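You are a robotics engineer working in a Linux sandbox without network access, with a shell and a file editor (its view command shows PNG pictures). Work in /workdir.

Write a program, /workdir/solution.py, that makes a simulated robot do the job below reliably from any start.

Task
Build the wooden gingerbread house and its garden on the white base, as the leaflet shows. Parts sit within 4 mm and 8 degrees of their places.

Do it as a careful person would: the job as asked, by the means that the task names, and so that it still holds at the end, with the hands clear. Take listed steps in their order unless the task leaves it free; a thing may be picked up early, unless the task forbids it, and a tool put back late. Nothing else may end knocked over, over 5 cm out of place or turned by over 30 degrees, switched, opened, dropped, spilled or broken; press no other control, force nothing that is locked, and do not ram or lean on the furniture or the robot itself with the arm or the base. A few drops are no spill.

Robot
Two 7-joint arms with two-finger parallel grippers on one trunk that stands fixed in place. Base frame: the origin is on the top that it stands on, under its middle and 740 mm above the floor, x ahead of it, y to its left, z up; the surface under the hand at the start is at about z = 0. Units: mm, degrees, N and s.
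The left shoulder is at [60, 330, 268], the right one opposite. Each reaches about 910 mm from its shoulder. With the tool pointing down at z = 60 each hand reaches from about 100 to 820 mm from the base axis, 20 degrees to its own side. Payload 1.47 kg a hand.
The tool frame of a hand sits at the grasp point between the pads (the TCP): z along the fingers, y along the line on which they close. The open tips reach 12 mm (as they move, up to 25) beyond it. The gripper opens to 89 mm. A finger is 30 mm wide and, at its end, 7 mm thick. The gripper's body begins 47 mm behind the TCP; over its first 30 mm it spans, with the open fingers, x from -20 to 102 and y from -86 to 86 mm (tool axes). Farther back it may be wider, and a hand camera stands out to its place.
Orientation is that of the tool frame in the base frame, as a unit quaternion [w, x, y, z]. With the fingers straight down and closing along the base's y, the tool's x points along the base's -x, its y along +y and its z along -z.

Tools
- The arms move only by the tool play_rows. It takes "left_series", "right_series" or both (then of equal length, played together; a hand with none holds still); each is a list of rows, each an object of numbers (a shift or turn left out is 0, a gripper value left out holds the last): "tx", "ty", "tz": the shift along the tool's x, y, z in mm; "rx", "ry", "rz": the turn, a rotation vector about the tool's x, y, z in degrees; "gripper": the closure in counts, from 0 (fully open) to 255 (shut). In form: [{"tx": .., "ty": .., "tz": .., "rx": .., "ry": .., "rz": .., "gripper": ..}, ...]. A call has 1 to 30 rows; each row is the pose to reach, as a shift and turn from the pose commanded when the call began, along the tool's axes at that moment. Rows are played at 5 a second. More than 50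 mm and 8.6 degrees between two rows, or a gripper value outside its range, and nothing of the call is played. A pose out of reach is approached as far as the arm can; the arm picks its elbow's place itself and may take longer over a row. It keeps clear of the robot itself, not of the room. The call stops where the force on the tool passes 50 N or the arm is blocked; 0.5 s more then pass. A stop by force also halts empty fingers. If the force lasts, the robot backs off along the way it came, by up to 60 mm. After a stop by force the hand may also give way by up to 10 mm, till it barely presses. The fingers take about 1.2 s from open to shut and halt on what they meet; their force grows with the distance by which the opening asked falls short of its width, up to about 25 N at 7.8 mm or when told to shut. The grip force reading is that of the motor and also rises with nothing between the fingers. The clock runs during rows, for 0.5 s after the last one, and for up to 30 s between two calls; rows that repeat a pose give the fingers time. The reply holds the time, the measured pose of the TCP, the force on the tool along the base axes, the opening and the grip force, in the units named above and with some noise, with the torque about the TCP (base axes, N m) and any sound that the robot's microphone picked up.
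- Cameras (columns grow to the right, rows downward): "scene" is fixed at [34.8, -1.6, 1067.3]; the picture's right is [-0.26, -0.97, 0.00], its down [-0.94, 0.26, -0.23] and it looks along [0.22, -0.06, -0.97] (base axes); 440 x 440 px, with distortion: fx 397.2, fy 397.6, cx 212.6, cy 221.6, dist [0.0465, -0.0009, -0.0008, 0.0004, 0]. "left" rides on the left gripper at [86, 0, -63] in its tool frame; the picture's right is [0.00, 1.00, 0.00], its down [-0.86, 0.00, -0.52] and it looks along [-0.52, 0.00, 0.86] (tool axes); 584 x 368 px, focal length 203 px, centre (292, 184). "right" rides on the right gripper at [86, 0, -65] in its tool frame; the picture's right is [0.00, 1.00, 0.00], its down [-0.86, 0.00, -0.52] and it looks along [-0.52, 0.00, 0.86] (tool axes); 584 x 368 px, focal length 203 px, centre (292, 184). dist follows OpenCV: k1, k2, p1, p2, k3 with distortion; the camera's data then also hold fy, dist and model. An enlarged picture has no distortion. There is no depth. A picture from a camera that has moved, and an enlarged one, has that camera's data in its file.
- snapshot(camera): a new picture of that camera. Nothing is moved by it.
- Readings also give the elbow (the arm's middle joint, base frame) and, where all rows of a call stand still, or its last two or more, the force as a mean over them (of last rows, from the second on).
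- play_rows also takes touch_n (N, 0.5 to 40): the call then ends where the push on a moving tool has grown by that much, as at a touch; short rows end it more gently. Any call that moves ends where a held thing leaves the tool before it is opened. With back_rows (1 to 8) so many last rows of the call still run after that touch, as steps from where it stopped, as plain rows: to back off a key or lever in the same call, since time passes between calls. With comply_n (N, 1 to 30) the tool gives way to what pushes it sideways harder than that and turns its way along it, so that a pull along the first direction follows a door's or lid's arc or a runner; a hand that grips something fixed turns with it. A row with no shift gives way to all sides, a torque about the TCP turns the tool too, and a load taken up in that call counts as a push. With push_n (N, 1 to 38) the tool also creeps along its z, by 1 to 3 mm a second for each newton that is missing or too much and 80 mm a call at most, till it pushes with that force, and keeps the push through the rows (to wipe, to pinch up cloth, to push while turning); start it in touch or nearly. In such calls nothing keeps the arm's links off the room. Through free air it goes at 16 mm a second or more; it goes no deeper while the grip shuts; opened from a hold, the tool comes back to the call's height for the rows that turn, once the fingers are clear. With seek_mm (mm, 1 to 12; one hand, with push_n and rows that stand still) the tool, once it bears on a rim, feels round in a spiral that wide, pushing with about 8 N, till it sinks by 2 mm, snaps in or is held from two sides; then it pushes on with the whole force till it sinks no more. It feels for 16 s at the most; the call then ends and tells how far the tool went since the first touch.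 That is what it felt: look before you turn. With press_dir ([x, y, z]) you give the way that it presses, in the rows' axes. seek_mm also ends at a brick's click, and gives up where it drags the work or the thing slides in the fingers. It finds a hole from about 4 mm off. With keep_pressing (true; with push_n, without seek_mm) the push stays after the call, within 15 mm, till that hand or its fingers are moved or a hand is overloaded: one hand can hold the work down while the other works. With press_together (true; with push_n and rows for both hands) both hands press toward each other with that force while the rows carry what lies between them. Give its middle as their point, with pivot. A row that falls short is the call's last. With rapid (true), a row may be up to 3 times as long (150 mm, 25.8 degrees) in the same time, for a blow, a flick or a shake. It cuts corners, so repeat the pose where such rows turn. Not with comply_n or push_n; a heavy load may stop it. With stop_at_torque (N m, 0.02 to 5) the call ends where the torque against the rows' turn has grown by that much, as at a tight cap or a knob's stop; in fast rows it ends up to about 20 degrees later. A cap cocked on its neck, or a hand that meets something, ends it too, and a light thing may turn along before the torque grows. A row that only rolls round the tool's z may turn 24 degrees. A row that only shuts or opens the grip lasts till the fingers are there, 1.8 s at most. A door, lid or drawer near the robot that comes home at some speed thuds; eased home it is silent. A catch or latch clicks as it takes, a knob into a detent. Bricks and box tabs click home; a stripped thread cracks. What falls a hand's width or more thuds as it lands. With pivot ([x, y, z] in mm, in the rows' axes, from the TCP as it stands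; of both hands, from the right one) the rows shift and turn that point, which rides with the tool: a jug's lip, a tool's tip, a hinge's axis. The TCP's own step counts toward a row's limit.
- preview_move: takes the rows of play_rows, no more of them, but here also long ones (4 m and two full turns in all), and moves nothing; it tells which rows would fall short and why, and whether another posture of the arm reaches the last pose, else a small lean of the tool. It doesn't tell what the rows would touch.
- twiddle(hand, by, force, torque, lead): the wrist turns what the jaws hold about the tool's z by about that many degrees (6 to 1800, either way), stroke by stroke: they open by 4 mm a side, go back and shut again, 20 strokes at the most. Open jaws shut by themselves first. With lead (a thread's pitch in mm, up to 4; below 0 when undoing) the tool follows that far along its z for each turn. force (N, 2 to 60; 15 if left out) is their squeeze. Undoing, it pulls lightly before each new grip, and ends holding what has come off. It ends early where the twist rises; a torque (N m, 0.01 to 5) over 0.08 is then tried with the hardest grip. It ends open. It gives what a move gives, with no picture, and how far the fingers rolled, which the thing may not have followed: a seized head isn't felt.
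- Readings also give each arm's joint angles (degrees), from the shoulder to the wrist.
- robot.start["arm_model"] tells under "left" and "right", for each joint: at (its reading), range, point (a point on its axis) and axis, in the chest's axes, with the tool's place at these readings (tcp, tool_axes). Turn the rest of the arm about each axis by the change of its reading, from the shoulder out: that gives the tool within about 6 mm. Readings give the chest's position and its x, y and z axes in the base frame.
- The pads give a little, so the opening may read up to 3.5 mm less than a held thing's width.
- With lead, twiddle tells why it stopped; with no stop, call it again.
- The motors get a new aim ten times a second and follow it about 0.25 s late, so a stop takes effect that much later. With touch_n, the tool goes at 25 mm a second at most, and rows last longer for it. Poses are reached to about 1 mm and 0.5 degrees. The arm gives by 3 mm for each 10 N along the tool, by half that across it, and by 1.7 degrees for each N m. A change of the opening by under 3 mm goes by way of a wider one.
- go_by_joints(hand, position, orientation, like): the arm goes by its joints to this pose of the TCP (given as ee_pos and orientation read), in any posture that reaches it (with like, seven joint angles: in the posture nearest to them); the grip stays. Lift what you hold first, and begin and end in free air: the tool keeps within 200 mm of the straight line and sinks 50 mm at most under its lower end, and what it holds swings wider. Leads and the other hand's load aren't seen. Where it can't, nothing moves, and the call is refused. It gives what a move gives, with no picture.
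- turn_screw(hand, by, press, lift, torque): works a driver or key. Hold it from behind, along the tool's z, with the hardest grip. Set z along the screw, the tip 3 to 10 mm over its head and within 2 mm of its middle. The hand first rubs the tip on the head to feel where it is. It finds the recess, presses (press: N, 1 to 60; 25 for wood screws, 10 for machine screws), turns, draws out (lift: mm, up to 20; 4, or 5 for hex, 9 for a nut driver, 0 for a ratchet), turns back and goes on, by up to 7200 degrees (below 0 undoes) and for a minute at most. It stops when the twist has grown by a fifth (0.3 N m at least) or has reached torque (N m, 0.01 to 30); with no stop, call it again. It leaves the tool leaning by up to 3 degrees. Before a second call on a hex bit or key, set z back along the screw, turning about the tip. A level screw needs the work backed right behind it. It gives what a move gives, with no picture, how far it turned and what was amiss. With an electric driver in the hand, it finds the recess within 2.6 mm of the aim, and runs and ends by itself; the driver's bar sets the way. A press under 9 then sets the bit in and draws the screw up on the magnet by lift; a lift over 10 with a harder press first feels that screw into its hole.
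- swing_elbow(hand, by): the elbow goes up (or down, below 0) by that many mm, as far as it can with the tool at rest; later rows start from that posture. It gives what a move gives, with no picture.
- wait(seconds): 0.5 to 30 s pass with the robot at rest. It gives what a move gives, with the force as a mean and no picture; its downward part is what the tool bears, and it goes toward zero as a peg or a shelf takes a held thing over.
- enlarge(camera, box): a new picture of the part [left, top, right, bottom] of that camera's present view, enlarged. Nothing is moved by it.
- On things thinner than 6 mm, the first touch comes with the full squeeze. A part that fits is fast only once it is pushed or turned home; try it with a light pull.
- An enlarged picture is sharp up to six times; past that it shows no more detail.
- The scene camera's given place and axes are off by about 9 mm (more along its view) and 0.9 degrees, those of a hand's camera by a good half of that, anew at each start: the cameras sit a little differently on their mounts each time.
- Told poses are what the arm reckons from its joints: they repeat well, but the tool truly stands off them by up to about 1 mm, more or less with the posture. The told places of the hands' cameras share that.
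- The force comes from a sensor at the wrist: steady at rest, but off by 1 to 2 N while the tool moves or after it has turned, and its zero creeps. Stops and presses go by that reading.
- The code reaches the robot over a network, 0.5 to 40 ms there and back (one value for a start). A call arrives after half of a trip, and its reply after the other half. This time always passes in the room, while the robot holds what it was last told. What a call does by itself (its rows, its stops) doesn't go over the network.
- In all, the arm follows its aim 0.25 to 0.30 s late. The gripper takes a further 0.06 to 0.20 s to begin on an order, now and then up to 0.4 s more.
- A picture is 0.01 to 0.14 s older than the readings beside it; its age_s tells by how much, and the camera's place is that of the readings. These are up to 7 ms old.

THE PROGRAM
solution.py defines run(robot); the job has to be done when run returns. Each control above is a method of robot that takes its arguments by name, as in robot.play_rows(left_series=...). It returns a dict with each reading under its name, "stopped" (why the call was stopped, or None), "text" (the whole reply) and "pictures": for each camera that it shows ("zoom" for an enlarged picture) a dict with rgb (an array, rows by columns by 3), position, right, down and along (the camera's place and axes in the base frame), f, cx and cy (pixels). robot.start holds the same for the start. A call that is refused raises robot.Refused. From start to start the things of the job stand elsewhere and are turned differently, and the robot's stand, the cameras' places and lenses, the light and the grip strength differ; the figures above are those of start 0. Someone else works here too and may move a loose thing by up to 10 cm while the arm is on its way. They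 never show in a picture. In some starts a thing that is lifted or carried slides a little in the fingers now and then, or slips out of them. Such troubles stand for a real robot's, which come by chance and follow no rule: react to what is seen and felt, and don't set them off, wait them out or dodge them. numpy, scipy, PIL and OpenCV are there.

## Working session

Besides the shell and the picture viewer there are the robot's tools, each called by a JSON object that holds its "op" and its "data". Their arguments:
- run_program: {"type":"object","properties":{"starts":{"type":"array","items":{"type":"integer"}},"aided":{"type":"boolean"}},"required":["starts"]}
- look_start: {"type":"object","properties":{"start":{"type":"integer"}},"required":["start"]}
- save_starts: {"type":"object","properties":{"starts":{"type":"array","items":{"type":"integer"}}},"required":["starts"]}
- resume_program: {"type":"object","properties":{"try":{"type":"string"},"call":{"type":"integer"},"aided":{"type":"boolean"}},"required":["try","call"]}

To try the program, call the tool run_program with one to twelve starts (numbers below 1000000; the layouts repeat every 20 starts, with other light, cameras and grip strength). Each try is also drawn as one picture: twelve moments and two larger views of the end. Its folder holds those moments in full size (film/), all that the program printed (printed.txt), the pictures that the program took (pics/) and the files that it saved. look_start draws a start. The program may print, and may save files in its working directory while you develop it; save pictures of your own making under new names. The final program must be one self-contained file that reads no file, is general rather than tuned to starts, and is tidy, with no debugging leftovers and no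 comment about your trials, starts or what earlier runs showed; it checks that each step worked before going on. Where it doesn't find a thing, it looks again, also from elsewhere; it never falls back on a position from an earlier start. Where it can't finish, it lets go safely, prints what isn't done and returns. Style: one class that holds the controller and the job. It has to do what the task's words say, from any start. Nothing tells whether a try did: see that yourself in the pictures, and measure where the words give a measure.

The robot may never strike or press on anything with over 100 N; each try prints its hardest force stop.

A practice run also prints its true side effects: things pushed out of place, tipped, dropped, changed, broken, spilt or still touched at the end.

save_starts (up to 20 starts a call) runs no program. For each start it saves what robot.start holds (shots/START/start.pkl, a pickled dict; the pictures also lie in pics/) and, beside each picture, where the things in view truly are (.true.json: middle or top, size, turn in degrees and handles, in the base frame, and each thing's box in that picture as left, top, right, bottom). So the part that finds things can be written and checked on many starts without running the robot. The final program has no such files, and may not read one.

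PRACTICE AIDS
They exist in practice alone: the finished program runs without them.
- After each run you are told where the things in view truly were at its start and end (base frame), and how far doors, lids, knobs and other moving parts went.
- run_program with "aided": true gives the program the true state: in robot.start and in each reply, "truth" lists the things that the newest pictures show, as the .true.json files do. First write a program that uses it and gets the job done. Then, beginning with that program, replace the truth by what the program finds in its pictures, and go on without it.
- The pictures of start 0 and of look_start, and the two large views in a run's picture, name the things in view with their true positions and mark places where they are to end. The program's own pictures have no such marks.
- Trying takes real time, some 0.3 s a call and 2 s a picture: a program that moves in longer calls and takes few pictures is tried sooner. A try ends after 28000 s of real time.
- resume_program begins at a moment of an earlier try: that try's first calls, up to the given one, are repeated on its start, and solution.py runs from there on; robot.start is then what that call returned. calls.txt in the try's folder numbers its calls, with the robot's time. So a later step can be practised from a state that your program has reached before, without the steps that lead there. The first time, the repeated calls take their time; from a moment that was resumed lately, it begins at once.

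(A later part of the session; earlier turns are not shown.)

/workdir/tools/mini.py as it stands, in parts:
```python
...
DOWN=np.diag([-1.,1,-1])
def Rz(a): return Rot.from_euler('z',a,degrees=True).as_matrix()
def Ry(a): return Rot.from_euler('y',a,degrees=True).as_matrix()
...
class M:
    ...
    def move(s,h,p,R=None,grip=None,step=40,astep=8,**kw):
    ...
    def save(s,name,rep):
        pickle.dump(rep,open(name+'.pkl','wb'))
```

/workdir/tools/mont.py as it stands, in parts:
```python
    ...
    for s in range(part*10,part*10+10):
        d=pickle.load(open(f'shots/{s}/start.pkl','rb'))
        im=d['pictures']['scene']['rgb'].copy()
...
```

{"op": "run_program", "data": {"starts": [0], "aided": true}}

```text
start 0: the program ran to its end; ended at 2 s after 9 calls; force stops 0; side effects: none; picture: runs/003_start0/film.png
truly, at the start (base frame, mm): snow base middle [306.0, -91.0, 11.0], turned -178.0 degrees; side wall middle [331.0, 268.0, 54.0], turned -95.0 degrees; side wall middle [263.0, 274.0, 54.0], turned -95.0 degrees; gable wall middle [467.0, 257.0, 72.0], turned -95.0 degrees; gable wall middle [399.0, 263.0, 72.0], turned -95.0 degrees; roof panel middle [182.0, -344.0, 19.0], turned -5.0 degrees; roof panel middle [425.0, -292.0, 33.0], turned -90.0 degrees; icing ridge middle [436.0, -415.0, 29.0], turned -90.0 degrees; chimney middle [255.0, -549.0, 16.0], turned -47.0 degrees; toy door middle [252.0, 137.0, 42.0], turned -95.0 degrees; tree base middle [387.0, 126.0, 43.0], turned -95.0 degrees; tree top middle [455.0, 120.0, 51.0], turned -95.0 degrees; cookie figure middle [320.0, 132.0, 50.0], turned -95.0 degrees; candy post middle [200.0, -497.0, 30.0], turned 39.0 degrees; candy post middle [478.0, -496.0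, 30.0], turned -79.0 degrees; wall board middle [361.0, 214.0, 11.0], turned -95.0 degrees
truly, at the end (base frame, mm): snow base middle [306.0, -91.0, 11.0], turned -178.0 degrees; side wall middle [331.0, 268.0, 54.0], turned -95.0 degrees; side wall middle [263.0, 274.0, 54.0], turned -95.0 degrees; gable wall middle [467.0, 257.0, 72.0], turned -95.0 degrees; gable wall middle [399.0, 263.0, 72.0], turned -95.0 degrees; roof panel middle [182.0, -344.0, 19.0], turned -5.0 degrees; roof panel middle [425.0, -292.0, 33.0], turned -90.0 degrees; icing ridge middle [436.0, -415.0, 29.0], turned -90.0 degrees; toy door middle [252.0, 137.0, 42.0], turned -95.0 degrees; tree base middle [387.0, 126.0, 43.0], turned -95.0 degrees; tree top middle [455.0, 120.0, 51.0], turned -95.0 degrees; cookie figure middle [320.0, 132.0, 50.0], turned -95.0 degrees; candy post middle [200.0, -497.0, 30.0], turned 39.0 degrees; wall board middle [361.0, 214.0, 11.0], turned -95.0 degrees; gingerbread house leaflet middle [626.0, -23.0, 133.0], turned -89.0 degrees; roof board middle [355.0, -360.0, 11.0], turned -90.0 degrees
w 1, 2 (row 1: the arm is stretched; short by 166.0 mm and 0.0 degrees; another posture of the arm reaches the last pose)', 'right hand would fall short': 'row 1, 2 (row 1: the arm is stretched; short by 166.0 mm and 0.0 degrees; another posture of the arm reaches the last pose)', 'truth': [{'name': 'snow base', 'centre': [306.0, -91.0, 11.0], 'size': [250.0, 200.0, 22.0], 'yaw': -178.0, 'tilt': 0, 'foot_top_z': [0.0, 22.0]}, {'name': 'side wall', 'centre': [331.0, 268.0, 54.0], 'size': [124.0, 8.0, 88.0], 'yaw': -95.0, 'tilt': 0, 'foot_top_z': [10.0, 98.0]}, {'name': 'side wall', 'centre': [263.0, 274.0, 54.0], 'size': [124.0, 8.0, 88.0], 'yaw': -95.0, 'tilt':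 0, 'foot_top_z': [10.0, 98.0]}, {'name': 'gable wall', 'centre': [467.0, 257.0, 72.0], 'size': [130.0, 8.0, 124.0], 'yaw': -95.0, 'tilt': 0, 'foot_top_z': [10.0, 135.0]}, {'name': 'gable wall', 'centre': [399.0, 263.0, 72.0], 'size': [130.0, 8.0, 124.0], 'yaw': -95.0, 'tilt': 0, 'foot_top_z': [10.0, 135.0]}, {'name': 'roof panel', 'centre': [182.0, -344.0, 19.0], 'size': [98.0, 128.0, 25.0], 'yaw': -5.0, 'tilt': 7, 'foot_top_z': [0.0, 37.0]}, {'name': 'roof panel', 'centre': [425.0, -292.0, 33.0], 'size': [98.0, 128.0, 25.0], 'yaw': -90.0, 'tilt': 0, 'foot_top_z': [20.0, 45.0]}, {'name': 'icing ridge', 'centre': [436.0, -415.0, 29.0], 'size': [36.0, 124.0, 38.0], 'yaw': -90.0, 'tilt': 0, 'foot_top_z': [10.0, 48.0]}, {'name': 'chimney', 'centre': [255.0, -549.0, 16.0], 'size': [22.0, 22.0, 32.0], 'yaw': -47.0, 'tilt': 0, 'foot_top_z': [0.0, 32.0]}, {'name': 'toy door', 'centre': [252.0, 137.0, 42.0], 'size': [34.0, 8.0, 63.0], 'yaw': -95.0, 'tilt': 0, 'foot_top_z': [10.0, 73.0]}, {'name': 'tree base', 'centre': [387.0, 126.0, 43.0], 'size': [64.0, 8.0, 66.0], 'yaw': -95.0, 'tilt': 0, 'foot_top_z': [10.0, 76.0]}, {'name': 'tree top', 'centre': [455.0, 120.0, 51.0], 'size': [64.0, 8.0, 82.0], 'yaw': -95.0, 'tilt': 0, 'foot_top_z': [10.0, 92.0]}, {'name': 'cookie figure', 'centre': [320.0, 132.0, 50.0], 'size': [54.0, 8.0, 80.0], 'yaw': -95.0, 'tilt': 0, 'foot_top_z': [10.0, 91.0]}, {'name': 'candy post', 'centre': [200.0, -497.0, 30.0], 'size': [22.0, 22.0, 60.0], 'yaw': 39.0, 'tilt': 0, 'foot_top_z': [0.0, 60.0]}, {'name': 'candy post', 'centre': [478.0, -496.0, 30.0], 'size': [22.0, 22.0, 60.0], 'yaw': -79.0, 'tilt': 0, 'foot_top_z': [0.0, 60.0]}, {'name': 'wall board', 'centre': [361.0, 214.0, 11.0], 'size': [260.0, 280.0, 22.0], 'yaw': -95.0, 'tilt': 0, 'foot_top_z': [0.0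, 22.0]}], 'pictures': {}}
```

```bash
cd /workdir/runs/003_start0; ls -R; cut -c1-700 printed.txt | head -120; cat calls.txt | cut -c1-300
```

```text
.:
calls.txt
film
film.png
pics
printed.txt
solution.py

./film:
00_0s.png
01_0s.png
02_0s.png
03_0s.png
04_0s.png
05_0s.png
06_2s.png
07_2s.png
08_2s.png
09_2s.png
10_2s.png
11_2s.png

./pics:
000_left.json
000_left.png
000_right.json
000_right.png
000_scene.json
000_scene.png
002_right.json
002_right.png
003_zoom.json
003_zoom.png
004_zoom.json
004_zoom.png
005_zoom.json
005_zoom.png
006_zoom.json
006_zoom.png
007_zoom.json
007_zoom.png
008_zoom.json
008_zoom.png
/workdir/runs/003_start0 ['.link', 'solution.py', 'printed.txt', 'pics'] ['Refused', '__class__', '__delattr__', '__dict__', '__dir__', '__doc__', '__eq__', '__firstlineno__', '__format__', '__ge__', '__getattr__', '__getattribute__', '__getstate__', '__gt__', '__hash__', '__init__', '__init_subclass__', '__le__', '__lt__', '__module__', '__ne__', '__new__', '__reduce__', '__reduce_ex__', '__repr__', '__setattr__', '__sizeof__', '__static_attributes__', '__str__', '__subclasshook__', '__weakref__', '_answer', '_n', 'start']
right -> [430 -90 300] [430.1, -89.4, 300.1] None [58.1, -23.5, -15.7, 134.6, -32.1, 51.4, -120.5]
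time: 1.4
left_ee_pos: [403.4, 226.8, 278.8]
left_orientation: [0.0, -0.001, 1.0, 0.0]
left_force: [0.1, -0.1, 0.4]
left_moment: [0.02, 0.01, 0.0]
left_width: 88.7
left_grip_force: 0.0
left_joint angles: [36.9, -24.4, -17.1, 131.1, -7.3, 72.5, -156.5]
left_elbow: [9.0, 387.1, 556.0]
right_ee_pos: [430.1, -89.4, 300.1]
right_orientation: [0.238, 0.002, 0.971, -0.001]
right_force: [0.2, 0.3, -0.2]
right_moment: [-0.03, 0.01, -0.01]
right_width: 88.7
right_grip_force: 0.1
right_joint angles: [58.1, -23.5, -15.7, 134.6, -32.1, 51.4, -120.5]
right_elbow: [34.9, -397.1, 557.0]
right joints allow a turn about the tool's z of: [360.0, -60.0]
chest position: [0.1, -0.1, 268.0]
chest axes: [[1.0, 0.0, 0.0], [0.0, 1.0, 0.0], [0.0, 0.0, 1.0]] dict_keys([]) 1.3033912181854248
taken 2.188573122024536
1.75 times; it has an f, cx and cy of its own {'position': array([322.5, -89.6, 316.6]), 'right': array([ 0.0054,  1.    , -0.0022]), 'down': array([ 0.5188, -0.0009,  0.8549]), 'along': array([ 0.8549, -0.0057, -0.5188]), 'f': 355.2, 'cx': 292.0, 'cy': 182.2, 'age_s': 0.032, 'rgb': (368, 584, 3)} 2.7268617153167725
3.68 times; it has an f, cx and cy of its own {'position': array([322.5, -89.6, 316.5]), 'right': array([ 0.0052,  1.    , -0.0021]), 'down': array([ 0.5186, -0.0009,  0.855 ]), 'along': array([ 0.855 , -0.0056, -0.5186]), 'f': 746.0, 'cx': 483.4, 'cy': 272.3, 'age_s': 0.052, 'rgb': (368, 584, 3)} 3.1247830390930176
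3.68 times; it has an f, cx and cy of its own {'position': array([322.5, -89.7, 316.5]), 'right': array([ 0.005 ,  1.    , -0.0019]), 'down': array([ 0.5182, -0.0009,  0.8553]), 'along': array([ 0.8553, -0.0053, -0.5182]), 'f': 746.0, 'cx': 189.0, 'cy': 272.3, 'age_s': 0.048, 'rgb': (368, 584, 3)} 3.492197275161743
3.68 times; it has an f, cx and cy of its own {'position': array([322.6, -89.8, 316.5]), 'right': array([ 0.0049,  1.    , -0.0016]), 'down': array([ 0.5177, -0.0011,  0.8556]), 'along': array([ 0.8556, -0.005 , -0.5177]), 'f': 746.0, 'cx': 483.4, 'cy': 51.5, 'age_s': 0.045, 'rgb': (368, 584, 3)} 3.852335214614868
3.68 times; it has an f, cx and cy of its own {'position': array([322.7, -89.9, 316.8]), 'right': array([ 0.0048,  1.    , -0.0015]), 'down': array([ 0.5172, -0.0012,  0.8559]), 'along': array([ 0.8559, -0.005 , -0.5172]), 'f': 746.0, 'cx': 189.0, 'cy': 51.5, 'age_s': 0.042, 'rgb': (368, 584, 3)} 4.292999744415283
1.00 times; it has an f, cx and cy of its own {'position': array([322.8, -90. , 316.8]), 'right': array([ 0.0047,  1.    , -0.0013]), 'down': array([ 0.517 , -0.0013,  0.856 ]), 'along': array([ 0.856 , -0.0048, -0.517 ]), 'f': 202.7, 'cx': 292.0, 'cy': 184.0, 'age_s': 0.029, 'rgb': (368, 584, 3)} 4.778449058532715
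dict_keys(['stopped', 'text', '1.00 times; it has an f, cx and cy of its own', 'truth', 'pictures'])
{'stopped': None, 'text': 'right hand would fall short: row 1, 2 (row 1: the arm is stretched; short by 166.0 mm and 0.0 degrees; another posture of the arm reaches the last pose)', 'right hand would fall short': 'row 1, 2 (row 1: the arm is stretched; short by 166.0 mm and 0.0 degrees; another posture of the arm reaches the last pose)', 'truth': [{'name': 'snow base', 'centre': [306.0, -91.0, 11.0], 'size': [250.0, 200.0, 22.0], 'yaw': -178.0, 'tilt': 0, 'foot_top_z': [0.0, 22.0]}, {'name': 'side wall', 'centre': [331.0, 268.0, 54.0], 'size': [124.0, 8.0, 88.0], 'yaw': -95.0, 'tilt': 0, 'foot_top_z': [10.0, 98.0]}, {'name': 'side wall', 'centre': [263.0, 274.0, 54.0], 'size': [124.0, 8.0, 8
1 1.4 s play_rows
2 1.4 s snapshot
3 1.4 s enlarge
4 1.4 s enlarge
5 1.5 s enlarge
6 1.5 s enlarge
7 1.5 s enlarge
8 1.5 s enlarge
9 1.6 s preview_move
```

View /workdir/runs/003_start0/film.png

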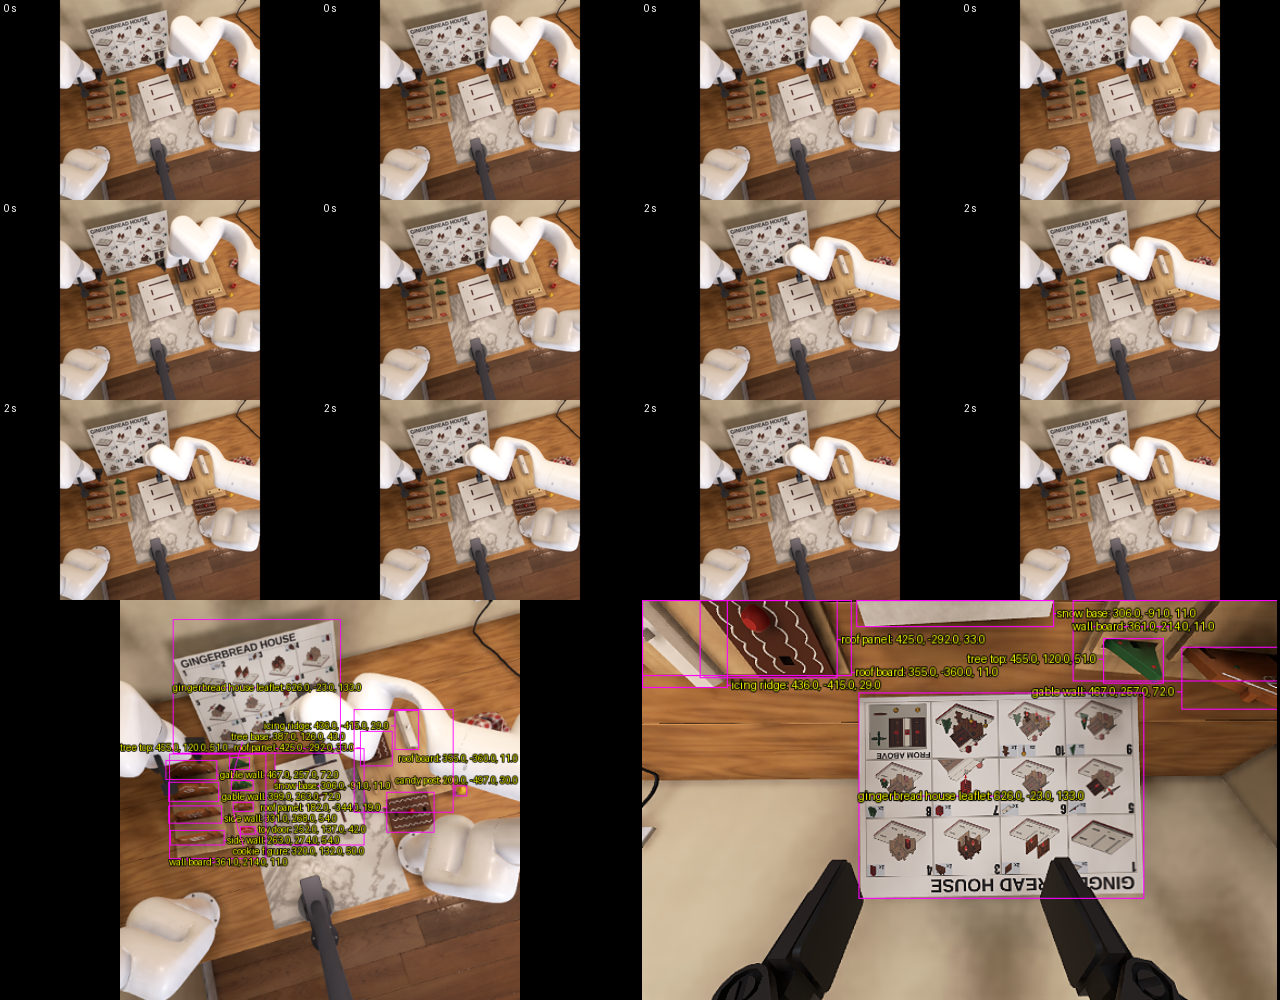

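```bash
cd /workdir; cat >> tools/mini.py <<'E'
    def mosaic(s,h,box,name,z=6,flip=True):
        import cv2
        from PIL import Image
        base=s.r.snapshot(camera=h)['pictures'][h]
        l,t,r,b=box
        W=int((r-l)*z);H=int((b-t)*z); out=np.zeros((H,W,3),np.uint8)
        w,hh=584/z,368/z
        F=base['f']*z; CX=(base['cx']-l)*z; CY=(base['cy']-t)*z
        for y in np.arange(t,b,hh-1):
            for x in np.arange(l,r,w-1):
                x=min(x,584-w);y=min(y,368-hh)
                p=s.r.enlarge(camera=h,box=[float(x),float(y),float(x+w),float(y+hh)])['pictures']['zoom']
                k=F/p['f']
                A=np.array([[k,0,CX-k*p['cx']],[0,k,CY-k*p['cy']]])
                cv2.warpAffine(p['rgb'],A,(W,H),dst=out,flags=cv2.INTER_CUBIC,borderMode=cv2.BORDER_TRANSPARENT)
        d=dict(p); d.update(rgb=out,f=F,cx=CX,cy=CY)
        pickle.dump(d,open(name+'.pkl','wb'))
        Image.fromarray(out[::-1,::-1] if flip else out).save(name+'.png')
    def aim(s,h,pts,name,z=6,pad=5,flip=True):
        p=s.r.snapshot(camera=h)['pictures'][h]
        d=np.array(pts,float)-p['position']
        u=p['cx']+p['f']*(d@p['right'])/(d@p['along']); v=p['cy']+p['f']*(d@p['down'])/(d@p['along'])
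        s.mosaic(h,[int(max(0,u.min()-pad)),int(max(0,v.min()-pad)),int(min(584,u.max()+pad)),int(min(368,v.max()+pad))],name,z,flip)
def boxpts(c,size,yaw):
    import itertools
    return [np.array(c)+Rz(yaw)@(np.array(size)*np.array(k)/2) for k in itertools.product([-1,1],repeat=3)]
E
cat tools/mini.py > solution.py; cat >> solution.py <<'E'
def run(robot):
    m=M(robot)
    m.move('right',[440,-23,290],Ry(-33)@DOWN); robot.wait(seconds=1)
    m.mosaic('right',[140,60,444,275],'leaflet')
    m.move('right',[300,-90,200],Ry(15)@DOWN); robot.wait(seconds=1)
    m.aim('right',boxpts([306,-91,11],[250,200,22],-178),'base',4)
    m.move('right',[340,-400,220],Ry(15)@DOWN); robot.wait(seconds=1)
    m.aim('right',boxpts([340,-400,11],[380,360,22],0),'rightside',4)
    m.move('left',[250,200,200],DOWN); robot.wait(seconds=1)
    m.aim('left',boxpts([361,214,60],[260,280,140],-95),'rack',4)
E
```

```text
(no output)
```

{"op": "run_program", "data": {"starts": [0]}}

```text
start 0: the program ran to its end; ended at 19 s after 58 calls; force stops 0; side effects: none; picture: runs/004_start0/film.png
truly, at the start (base frame, mm): snow base middle [306.0, -91.0, 11.0], turned -178.0 degrees; side wall middle [331.0, 268.0, 54.0], turned -95.0 degrees; side wall middle [263.0, 274.0, 54.0], turned -95.0 degrees; gable wall middle [467.0, 257.0, 72.0], turned -95.0 degrees; gable wall middle [399.0, 263.0, 72.0], turned -95.0 degrees; roof panel middle [182.0, -344.0, 19.0], turned -5.0 degrees; roof panel middle [425.0, -292.0, 33.0], turned -90.0 degrees; icing ridge middle [436.0, -415.0, 29.0], turned -90.0 degrees; chimney middle [255.0, -549.0, 16.0], turned -47.0 degrees; toy door middle [252.0, 137.0, 42.0], turned -95.0 degrees; tree base middle [387.0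, 126.0, 43.0], turned -95.0 degrees; tree top middle [455.0, 120.0, 51.0], turned -95.0 degrees; cookie figure middle [320.0, 132.0, 50.0], turned -95.0 degrees; candy post middle [200.0, -497.0, 30.0], turned 39.0 degrees; candy post middle [478.0, -496.0, 30.0], turned -79.0 degrees; wall board middle [361.0, 214.0, 11.0], turned -95.0 degrees
truly, at the end (base frame, mm): snow base middle [306.0, -91.0, 11.0], turned -178.0 degrees; side wall middle [331.0, 268.0, 54.0], turned -95.0 degrees; side wall middle [263.0, 274.0, 54.0], turned -95.0 degrees; gable wall middle [467.0, 257.0, 72.0], turned -95.0 degrees; gable wall middle [399.0, 263.0, 72.0], turned -95.0 degrees; roof panel middle [182.0, -344.0, 19.0], turned -5.0 degrees; roof panel middle [425.0, -292.0, 33.0], turned -90.0 degrees; icing ridge middle [436.0, -415.0, 29.0], turned -90.0 degrees; chimney middle [255.0, -549.0, 16.0], turned -47.0 degrees; toy door middle [252.0, 137.0, 42.0], turned -95.0 degrees; tree base middle [387.0, 126.0, 43.0], turned -95.0 degrees; tree top middle [455.0, 120.0, 51.0], turned -95.0 degrees; cookie figure middle [320.0, 132.0, 50.0], turned -95.0 degrees; candy post middle [200.0, -497.0, 30.0], turned 39.0 degrees; candy post middle [478.0, -496.0, 30.0], turned -79.0 degrees; roof board middle [355.0, -360.0, 11.0], turned -90.0 degrees
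right -> [440 -23 290] [440.0, -22.4, 289.5] None [58.8, -13.4, -10.9, 129.4, -37.4, 46.7, -110.1]
right -> [300 -90 200] [300.4, -89.5, 200.0] None [63.9, -15.5, -23.3, 135.4, 4.1, 69.9, -139.8]
right -> [ 340 -400  220] [340.5, -400.2, 220.0] None [44.3, -35.2, -47.4, 137.4, -23.6, 84.9, -168.4]
left -> [250 200 200] [300.6, 208.9, 225.0] stopped in row 5 (left hand): the arm was blocked (forearm on something outside); the commanded pose is now the measured one [37.8, -41.7, -8.9, 152.2, -7.0, 69.5, -146.5]
```

View /workdir/runs/004_start0/leaflet.png

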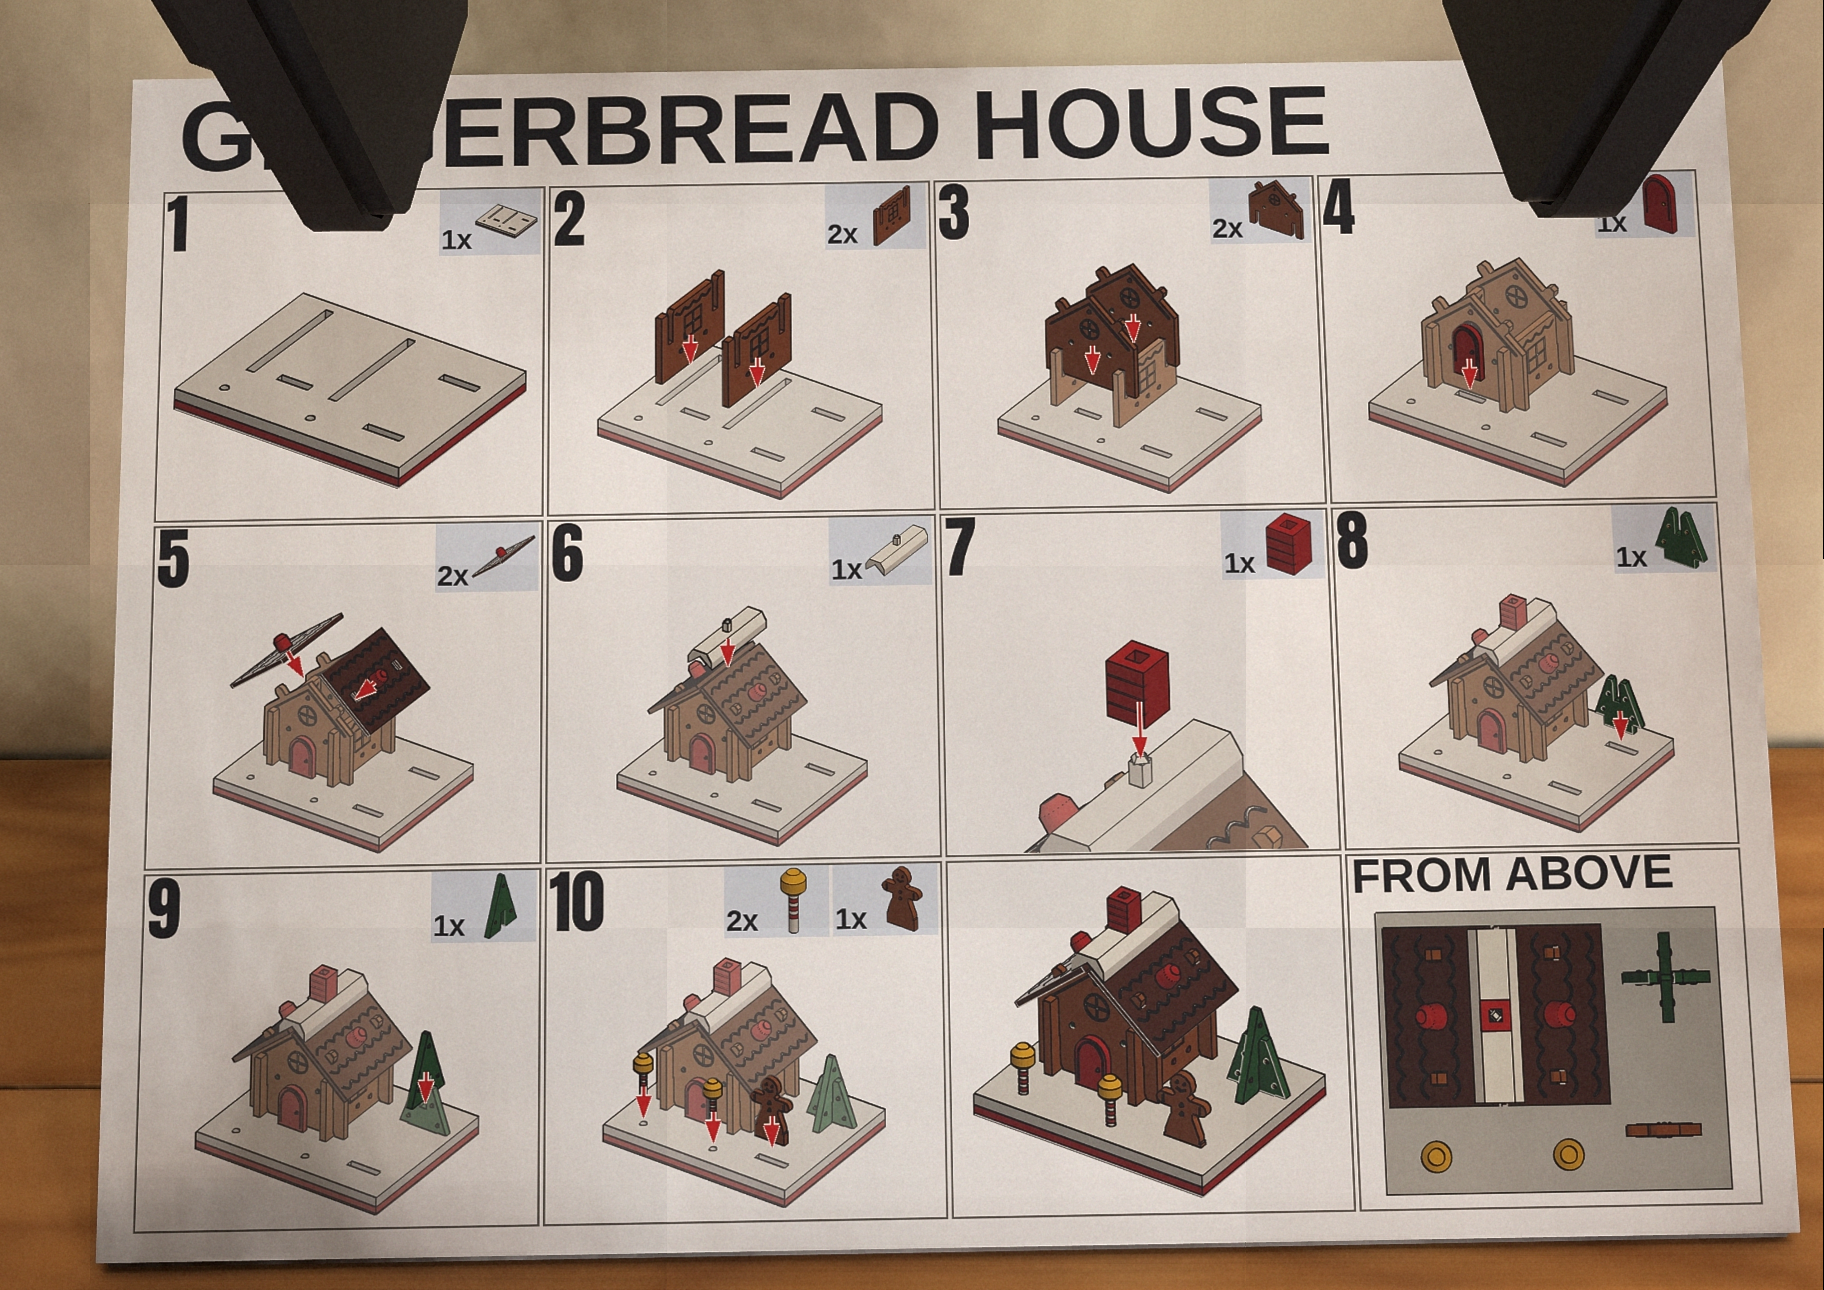

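View /workdir/runs/004_start0/rack.png

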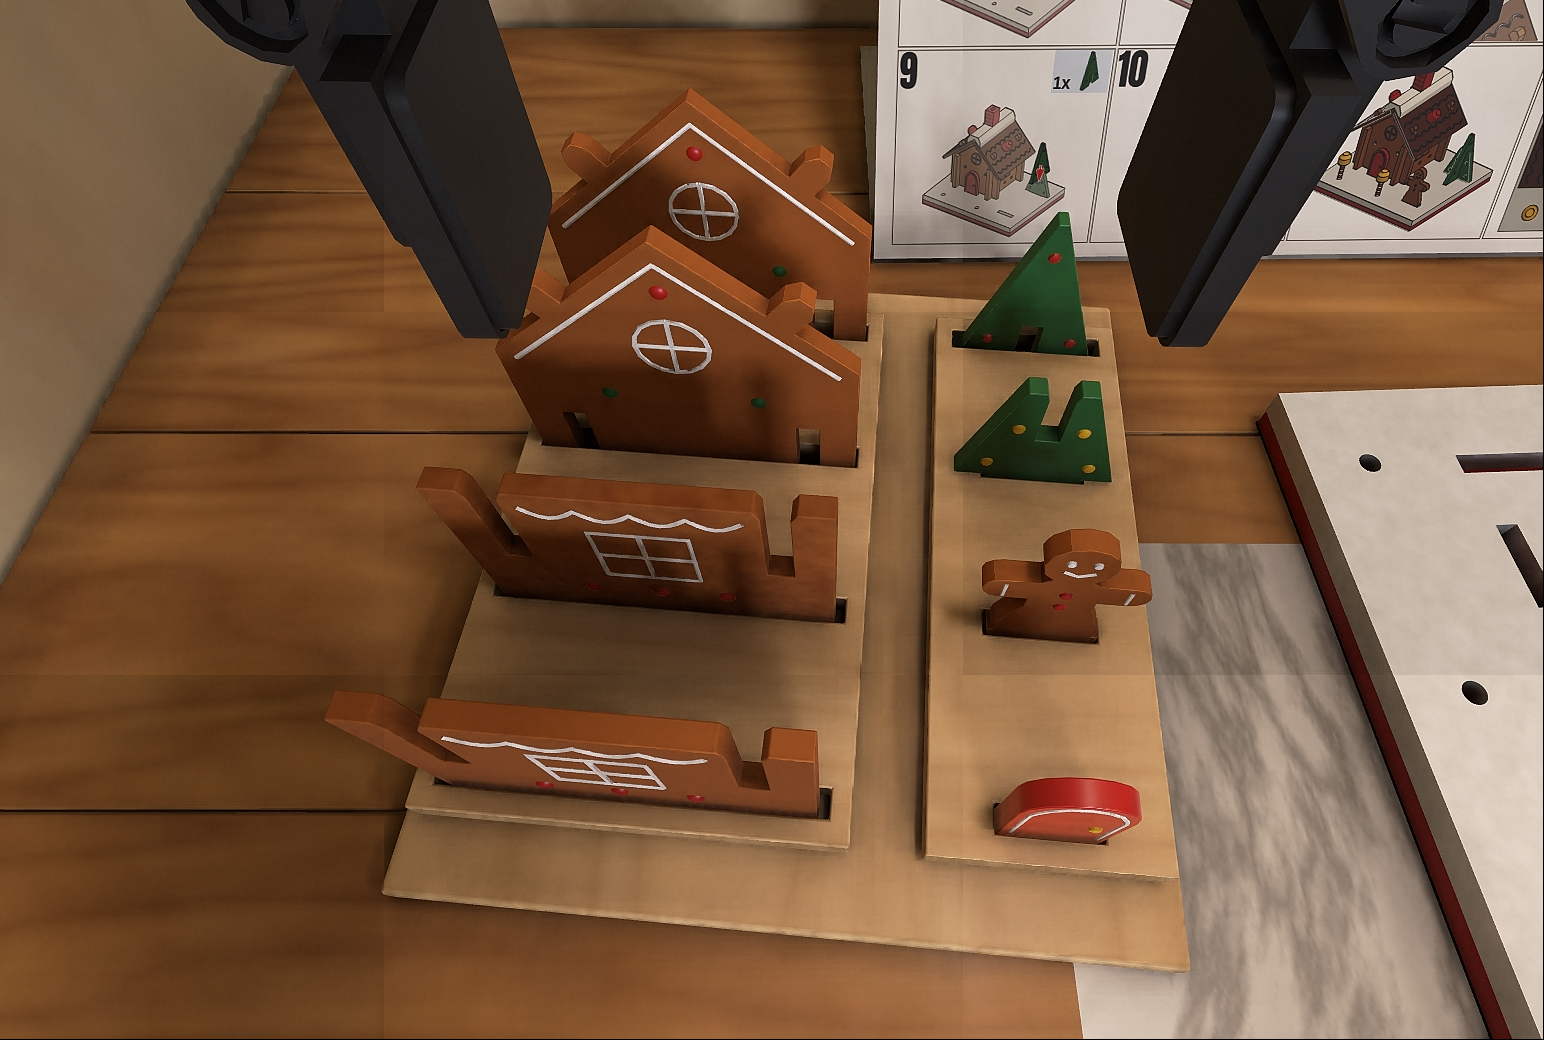

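View /workdir/runs/004_start0/rightside.png

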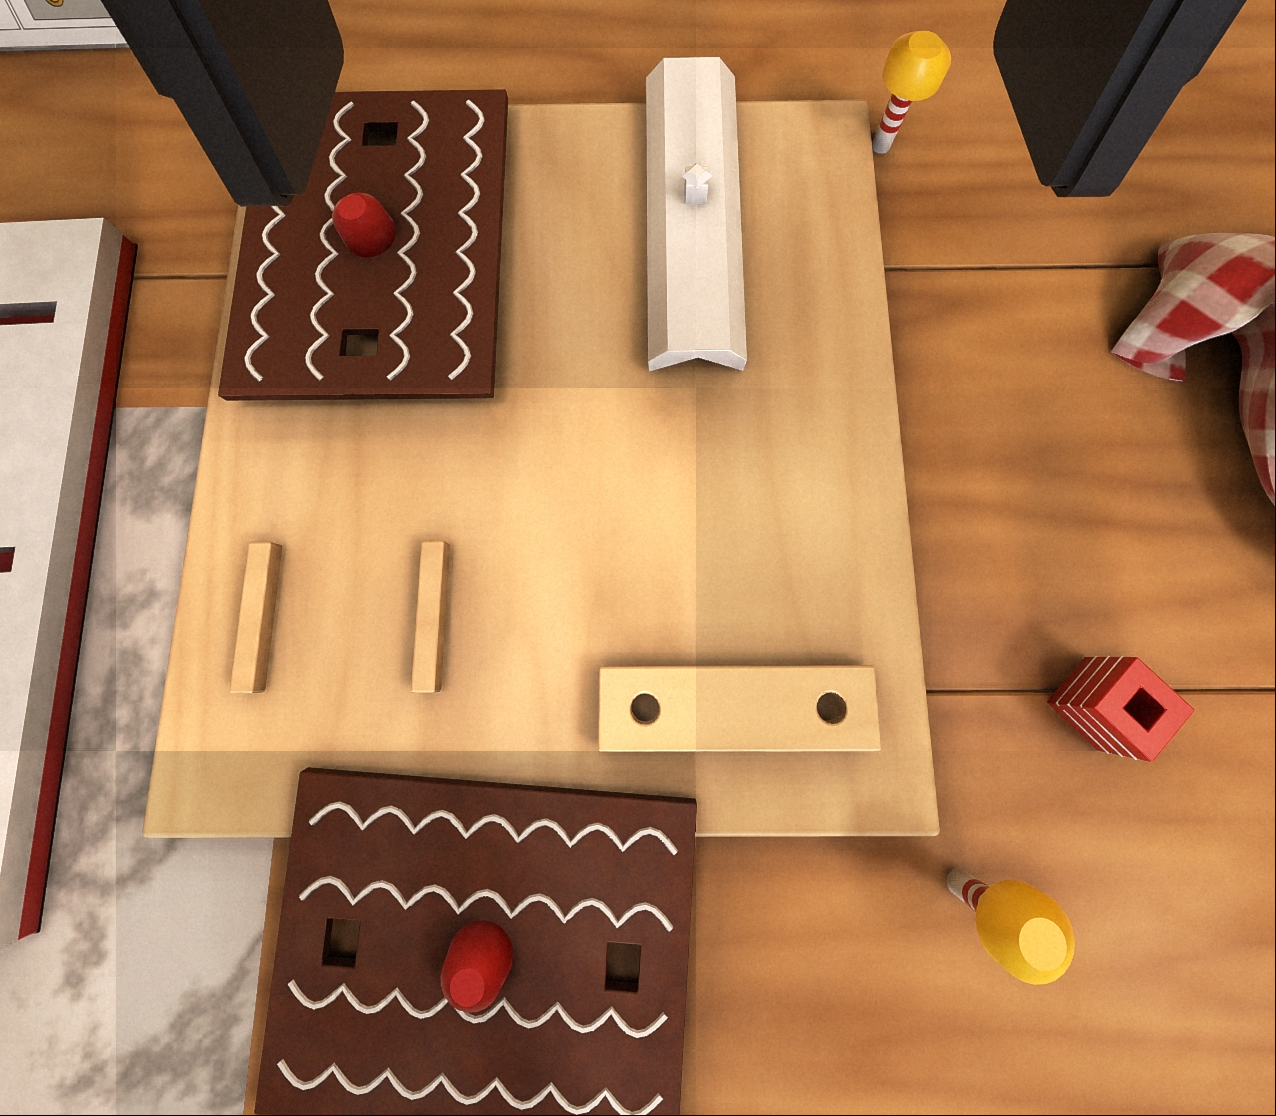

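View /workdir/runs/004_start0/base.png

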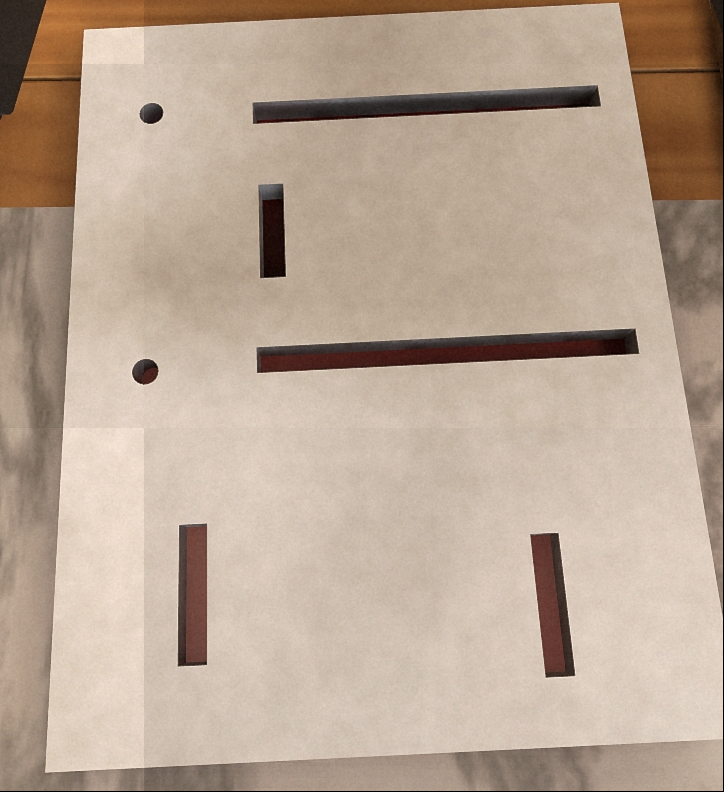

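View /workdir/runs/004_start0/film.png

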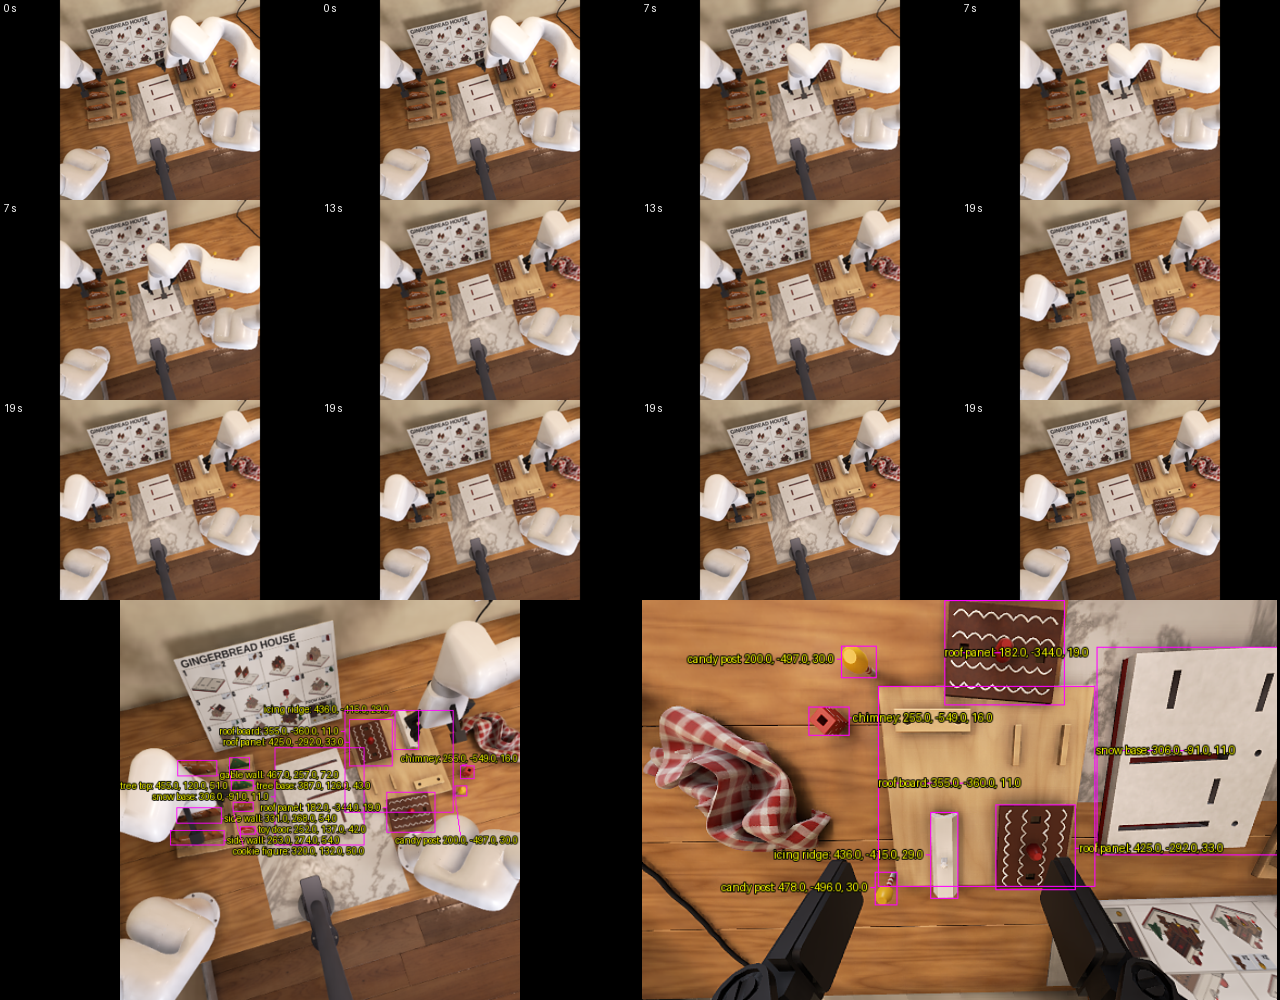

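```bash
cd /workdir
python3 - <<'E'
import pickle,numpy as np,cv2
from PIL import Image
def ortho(p,z=0,x0=-200,x1=800,y0=-800,y1=900,s=0.5):
    X,Y=np.meshgrid(np.arange(x1,x0,-1/s),np.arange(y1,y0,-1/s),indexing='ij')
    d=np.stack([X,Y,X*0+z],-1)-p['position']
    a=d@p['right'];b=d@p['down'];c=d@p['along'];a/=c;b/=c
    if 'dist' in p:
        k=p['dist'];r=a*a+b*b;f=1+k[0]*r+k[1]*r*r;a=a*f;b=b*f
    im=cv2.remap(p['rgb'],(p['cx']+p['f']*a).astype('f4'),(p['cy']+p['f']*b).astype('f4'),1)
    im[c<0]=0
    for x in range(x0,x1,100):
        cv2.line(im,(0,int((x1-x)*s)),(2000,int((x1-x)*s)),(0,255,255),1); cv2.putText(im,str(x),(0,int((x1-x)*s)),0,.4,(0,0,255))
    for y in range(y0,y1,100):
        cv2.line(im,(int((y1-y)*s),0),(int((y1-y)*s),2000),(0,255,255),1); cv2.putText(im,str(y),(int((y1-y)*s),10),0,.4,(0,0,255))
    return im
L=lambda s,c:pickle.load(open(f'shots/{s}/start.pkl','rb'))['pictures'][c]
Image.fromarray(np.vstack([np.hstack([ortho(L(0,'left')),ortho(L(17,'left'))]),np.hstack([ortho(L(11,'scene')),ortho(L(13,'scene'))])])).save('v/a.png')
for s in range(20):
    p=L(s,'scene'); d=pickle.load(open(f'shots/{s}/start.pkl','rb')); print(s,p['rgb'].shape,p['f'],p.get('model'),p.get('dist'),L(s,'left')['f'],L(s,'right')['f'],L(s,'left').get('dist'),d['left_joint angles'],d['right_joint angles'])
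E
```

```text
0 (440, 440, 3) 397.2 radial [ 0.0465 -0.0009 -0.0008  0.0004  0.    ] 202.7 202.7 None [36.9, -24.4, -17.1, 131.1, -7.3, 72.5, -156.5] [61.6, -32.1, -24.8, 127.5, -13.0, 82.3, -138.0]
1 (440, 440, 3) 413.8 radial [ 0.0465 -0.0009 -0.0008  0.0004  0.    ] 202.7 202.7 None [61.2, -23.1, -23.2, 124.4, -9.1, 77.2, -138.2] [108.6, -38.1, -87.9, 105.9, -39.0, 78.7, -149.7]
2 (440, 440, 3) 473.9 radial [ 0.0465 -0.0009 -0.0008  0.0004  0.    ] 202.7 202.7 None [-65.3, -20.2, 37.7, 130.1, 13.3, 66.7, 145.3] [45.4, 4.3, 3.7, 93.5, -0.3, 82.3, -130.9]
3 (440, 440, 3) 413.4 radial [ 0.0465 -0.0009 -0.0008  0.0004  0.    ] 202.7 202.7 None [-48.4, -28.0, 34.1, 132.3, 16.1, 72.1, 157.4] [-1.9, 17.1, 37.4, 93.3, -10.8, 73.3, -142.7]
4 (440, 440, 3) 383.6 radial [ 0.0465 -0.0009 -0.0008  0.0004  0.    ] 202.7 202.7 None [66.8, -34.0, -39.0, 126.4, -20.8, 82.1, -143.8] [22.7, 1.3, 6.8, 106.1, -0.2, 72.6, -150.5]
5 (440, 440, 3) 599.7 radial [ 0.0465 -0.0009 -0.0008  0.0004  0.    ] 202.7 202.7 None [-56.4, -31.3, 31.8, 131.1, 16.1, 76.8, 147.8] [36.2, -8.4, 4.5, 111.8, 0.5, 76.6, -139.5]
6 (440, 440, 3) 402.1 radial [ 0.0465 -0.0009 -0.0008  0.0004  0.    ] 202.7 202.7 None [-87.4, 50.5, 112.9, 112.2, -45.3, 92.1, -146.0] [36.9, -8.5, 3.6, 116.0, 0.5, 72.6, -139.6]
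7 (440, 440, 3) 401.2 radial [ 0.0465 -0.0009 -0.0008  0.0004  0.    ] 202.7 202.7 None [52.0, -42.4, -30.2, 130.4, -19.9, 88.1, -150.5] [25.3, -3.8, 5.5, 113.3, 0.4, 70.5, -149.4]
8 (440, 440, 3) 567.7 radial [ 0.0465 -0.0009 -0.0008  0.0004  0.    ] 202.7 202.7 None [37.3, -20.8, -16.4, 132.1, -6.2, 68.1, -155.7] [61.4, -24.7, -23.1, 121.7, -9.5, 81.3, -138.4]
9 (440, 440, 3) 182.0 radial [ 0.0465 -0.0009 -0.0008  0.0004  0.    ] 202.7 202.7 None [-47.3, -18.8, 13.1, 115.1, 4.2, 83.2, 144.7] [43.3, 2.3, 4.6, 103.4, -0.2, 74.4, -132.2]
10 (440, 440, 3) 396.1 radial [ 0.0465 -0.0009 -0.0008  0.0004  0.    ] 202.7 202.7 None [36.5, -34.4, -19.4, 127.9, -10.8, 85.0, -158.6] [26.0, -2.0, 5.7, 114.6, 0.2, 67.4, -148.4]
11 (440, 440, 3) 168.5 radial [ 0.0465 -0.0009 -0.0008  0.0004  0.    ] 202.7 202.7 None [62.4, -49.6, -35.2, 129.5, -26.1, 93.8, -144.0] [25.3, 7.0, 13.8, 89.1, -1.6, 84.3, -140.8]
12 (440, 440, 3) 528.9 radial [ 0.0465 -0.0009 -0.0008  0.0004  0.    ] 202.7 202.7 None [37.7, -21.0, -16.2, 129.2, -6.2, 71.2, -155.4] [62.6, -22.9, -23.8, 121.4, -9.2, 79.8, -137.9]
13 (440, 440, 3) 439.1 radial [ 0.0465 -0.0009 -0.0008  0.0004  0.    ] 202.7 202.7 None [46.6, -32.3, -14.3, 125.5, -7.6, 86.0, -145.1] [60.4, -26.2, -22.7, 122.3, -9.9, 82.2, -138.8]
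14 (440, 440, 3) 452.3 radial [ 0.0465 -0.0009 -0.0008  0.0004  0.    ] 202.7 202.7 None [-39.2, -27.9, 4.7, 122.7, 2.3, 85.1, 144.9] [44.3, 4.4, 4.8, 93.9, -0.4, 81.8, -130.8]
15 (440, 440, 3) 408.3 radial [ 0.0465 -0.0009 -0.0008  0.0004  0.    ] 202.7 202.7 None [38.3, -16.5, -14.9, 128.3, -4.5, 67.5, -154.2] [80.8, -29.7, -49.2, 125.2, -22.7, 76.3, -138.8]
16 (440, 440, 3) 440.7 radial [ 0.0465 -0.0009 -0.0008  0.0004  0.    ] 202.7 202.7 None [-43.4, -23.4, 6.7, 119.2, 2.7, 84.0, 142.5] [46.2, 6.2, 4.3, 97.9, -0.4, 75.9, -129.4]
17 (440, 440, 3) 393.6 radial [ 0.0465 -0.0009 -0.0008  0.0004  0.    ] 202.7 202.7 None [43.7, -17.5, -7.1, 115.4, -2.2, 82.0, -142.8] [79.6, -33.7, -46.6, 122.6, -24.0, 82.5, -138.5]
18 (440, 440, 3) 449.8 radial [ 0.0465 -0.0009 -0.0008  0.0004  0.    ] 202.7 202.7 None [52.9, -27.8, -43.1, 131.7, -19.7, 70.5, -159.8] [5.1, 6.0, 22.2, 106.5, -2.5, 67.9, -151.8]
19 (440, 440, 3) 540.5 radial [ 0.0465 -0.0009 -0.0008  0.0004  0.    ] 202.7 202.7 None [79.8, -51.3, -43.2, 125.8, -32.4, 95.3, -134.2] [37.1, -12.0, 1.4, 118.9, 0.3, 73.1, -141.6]
```

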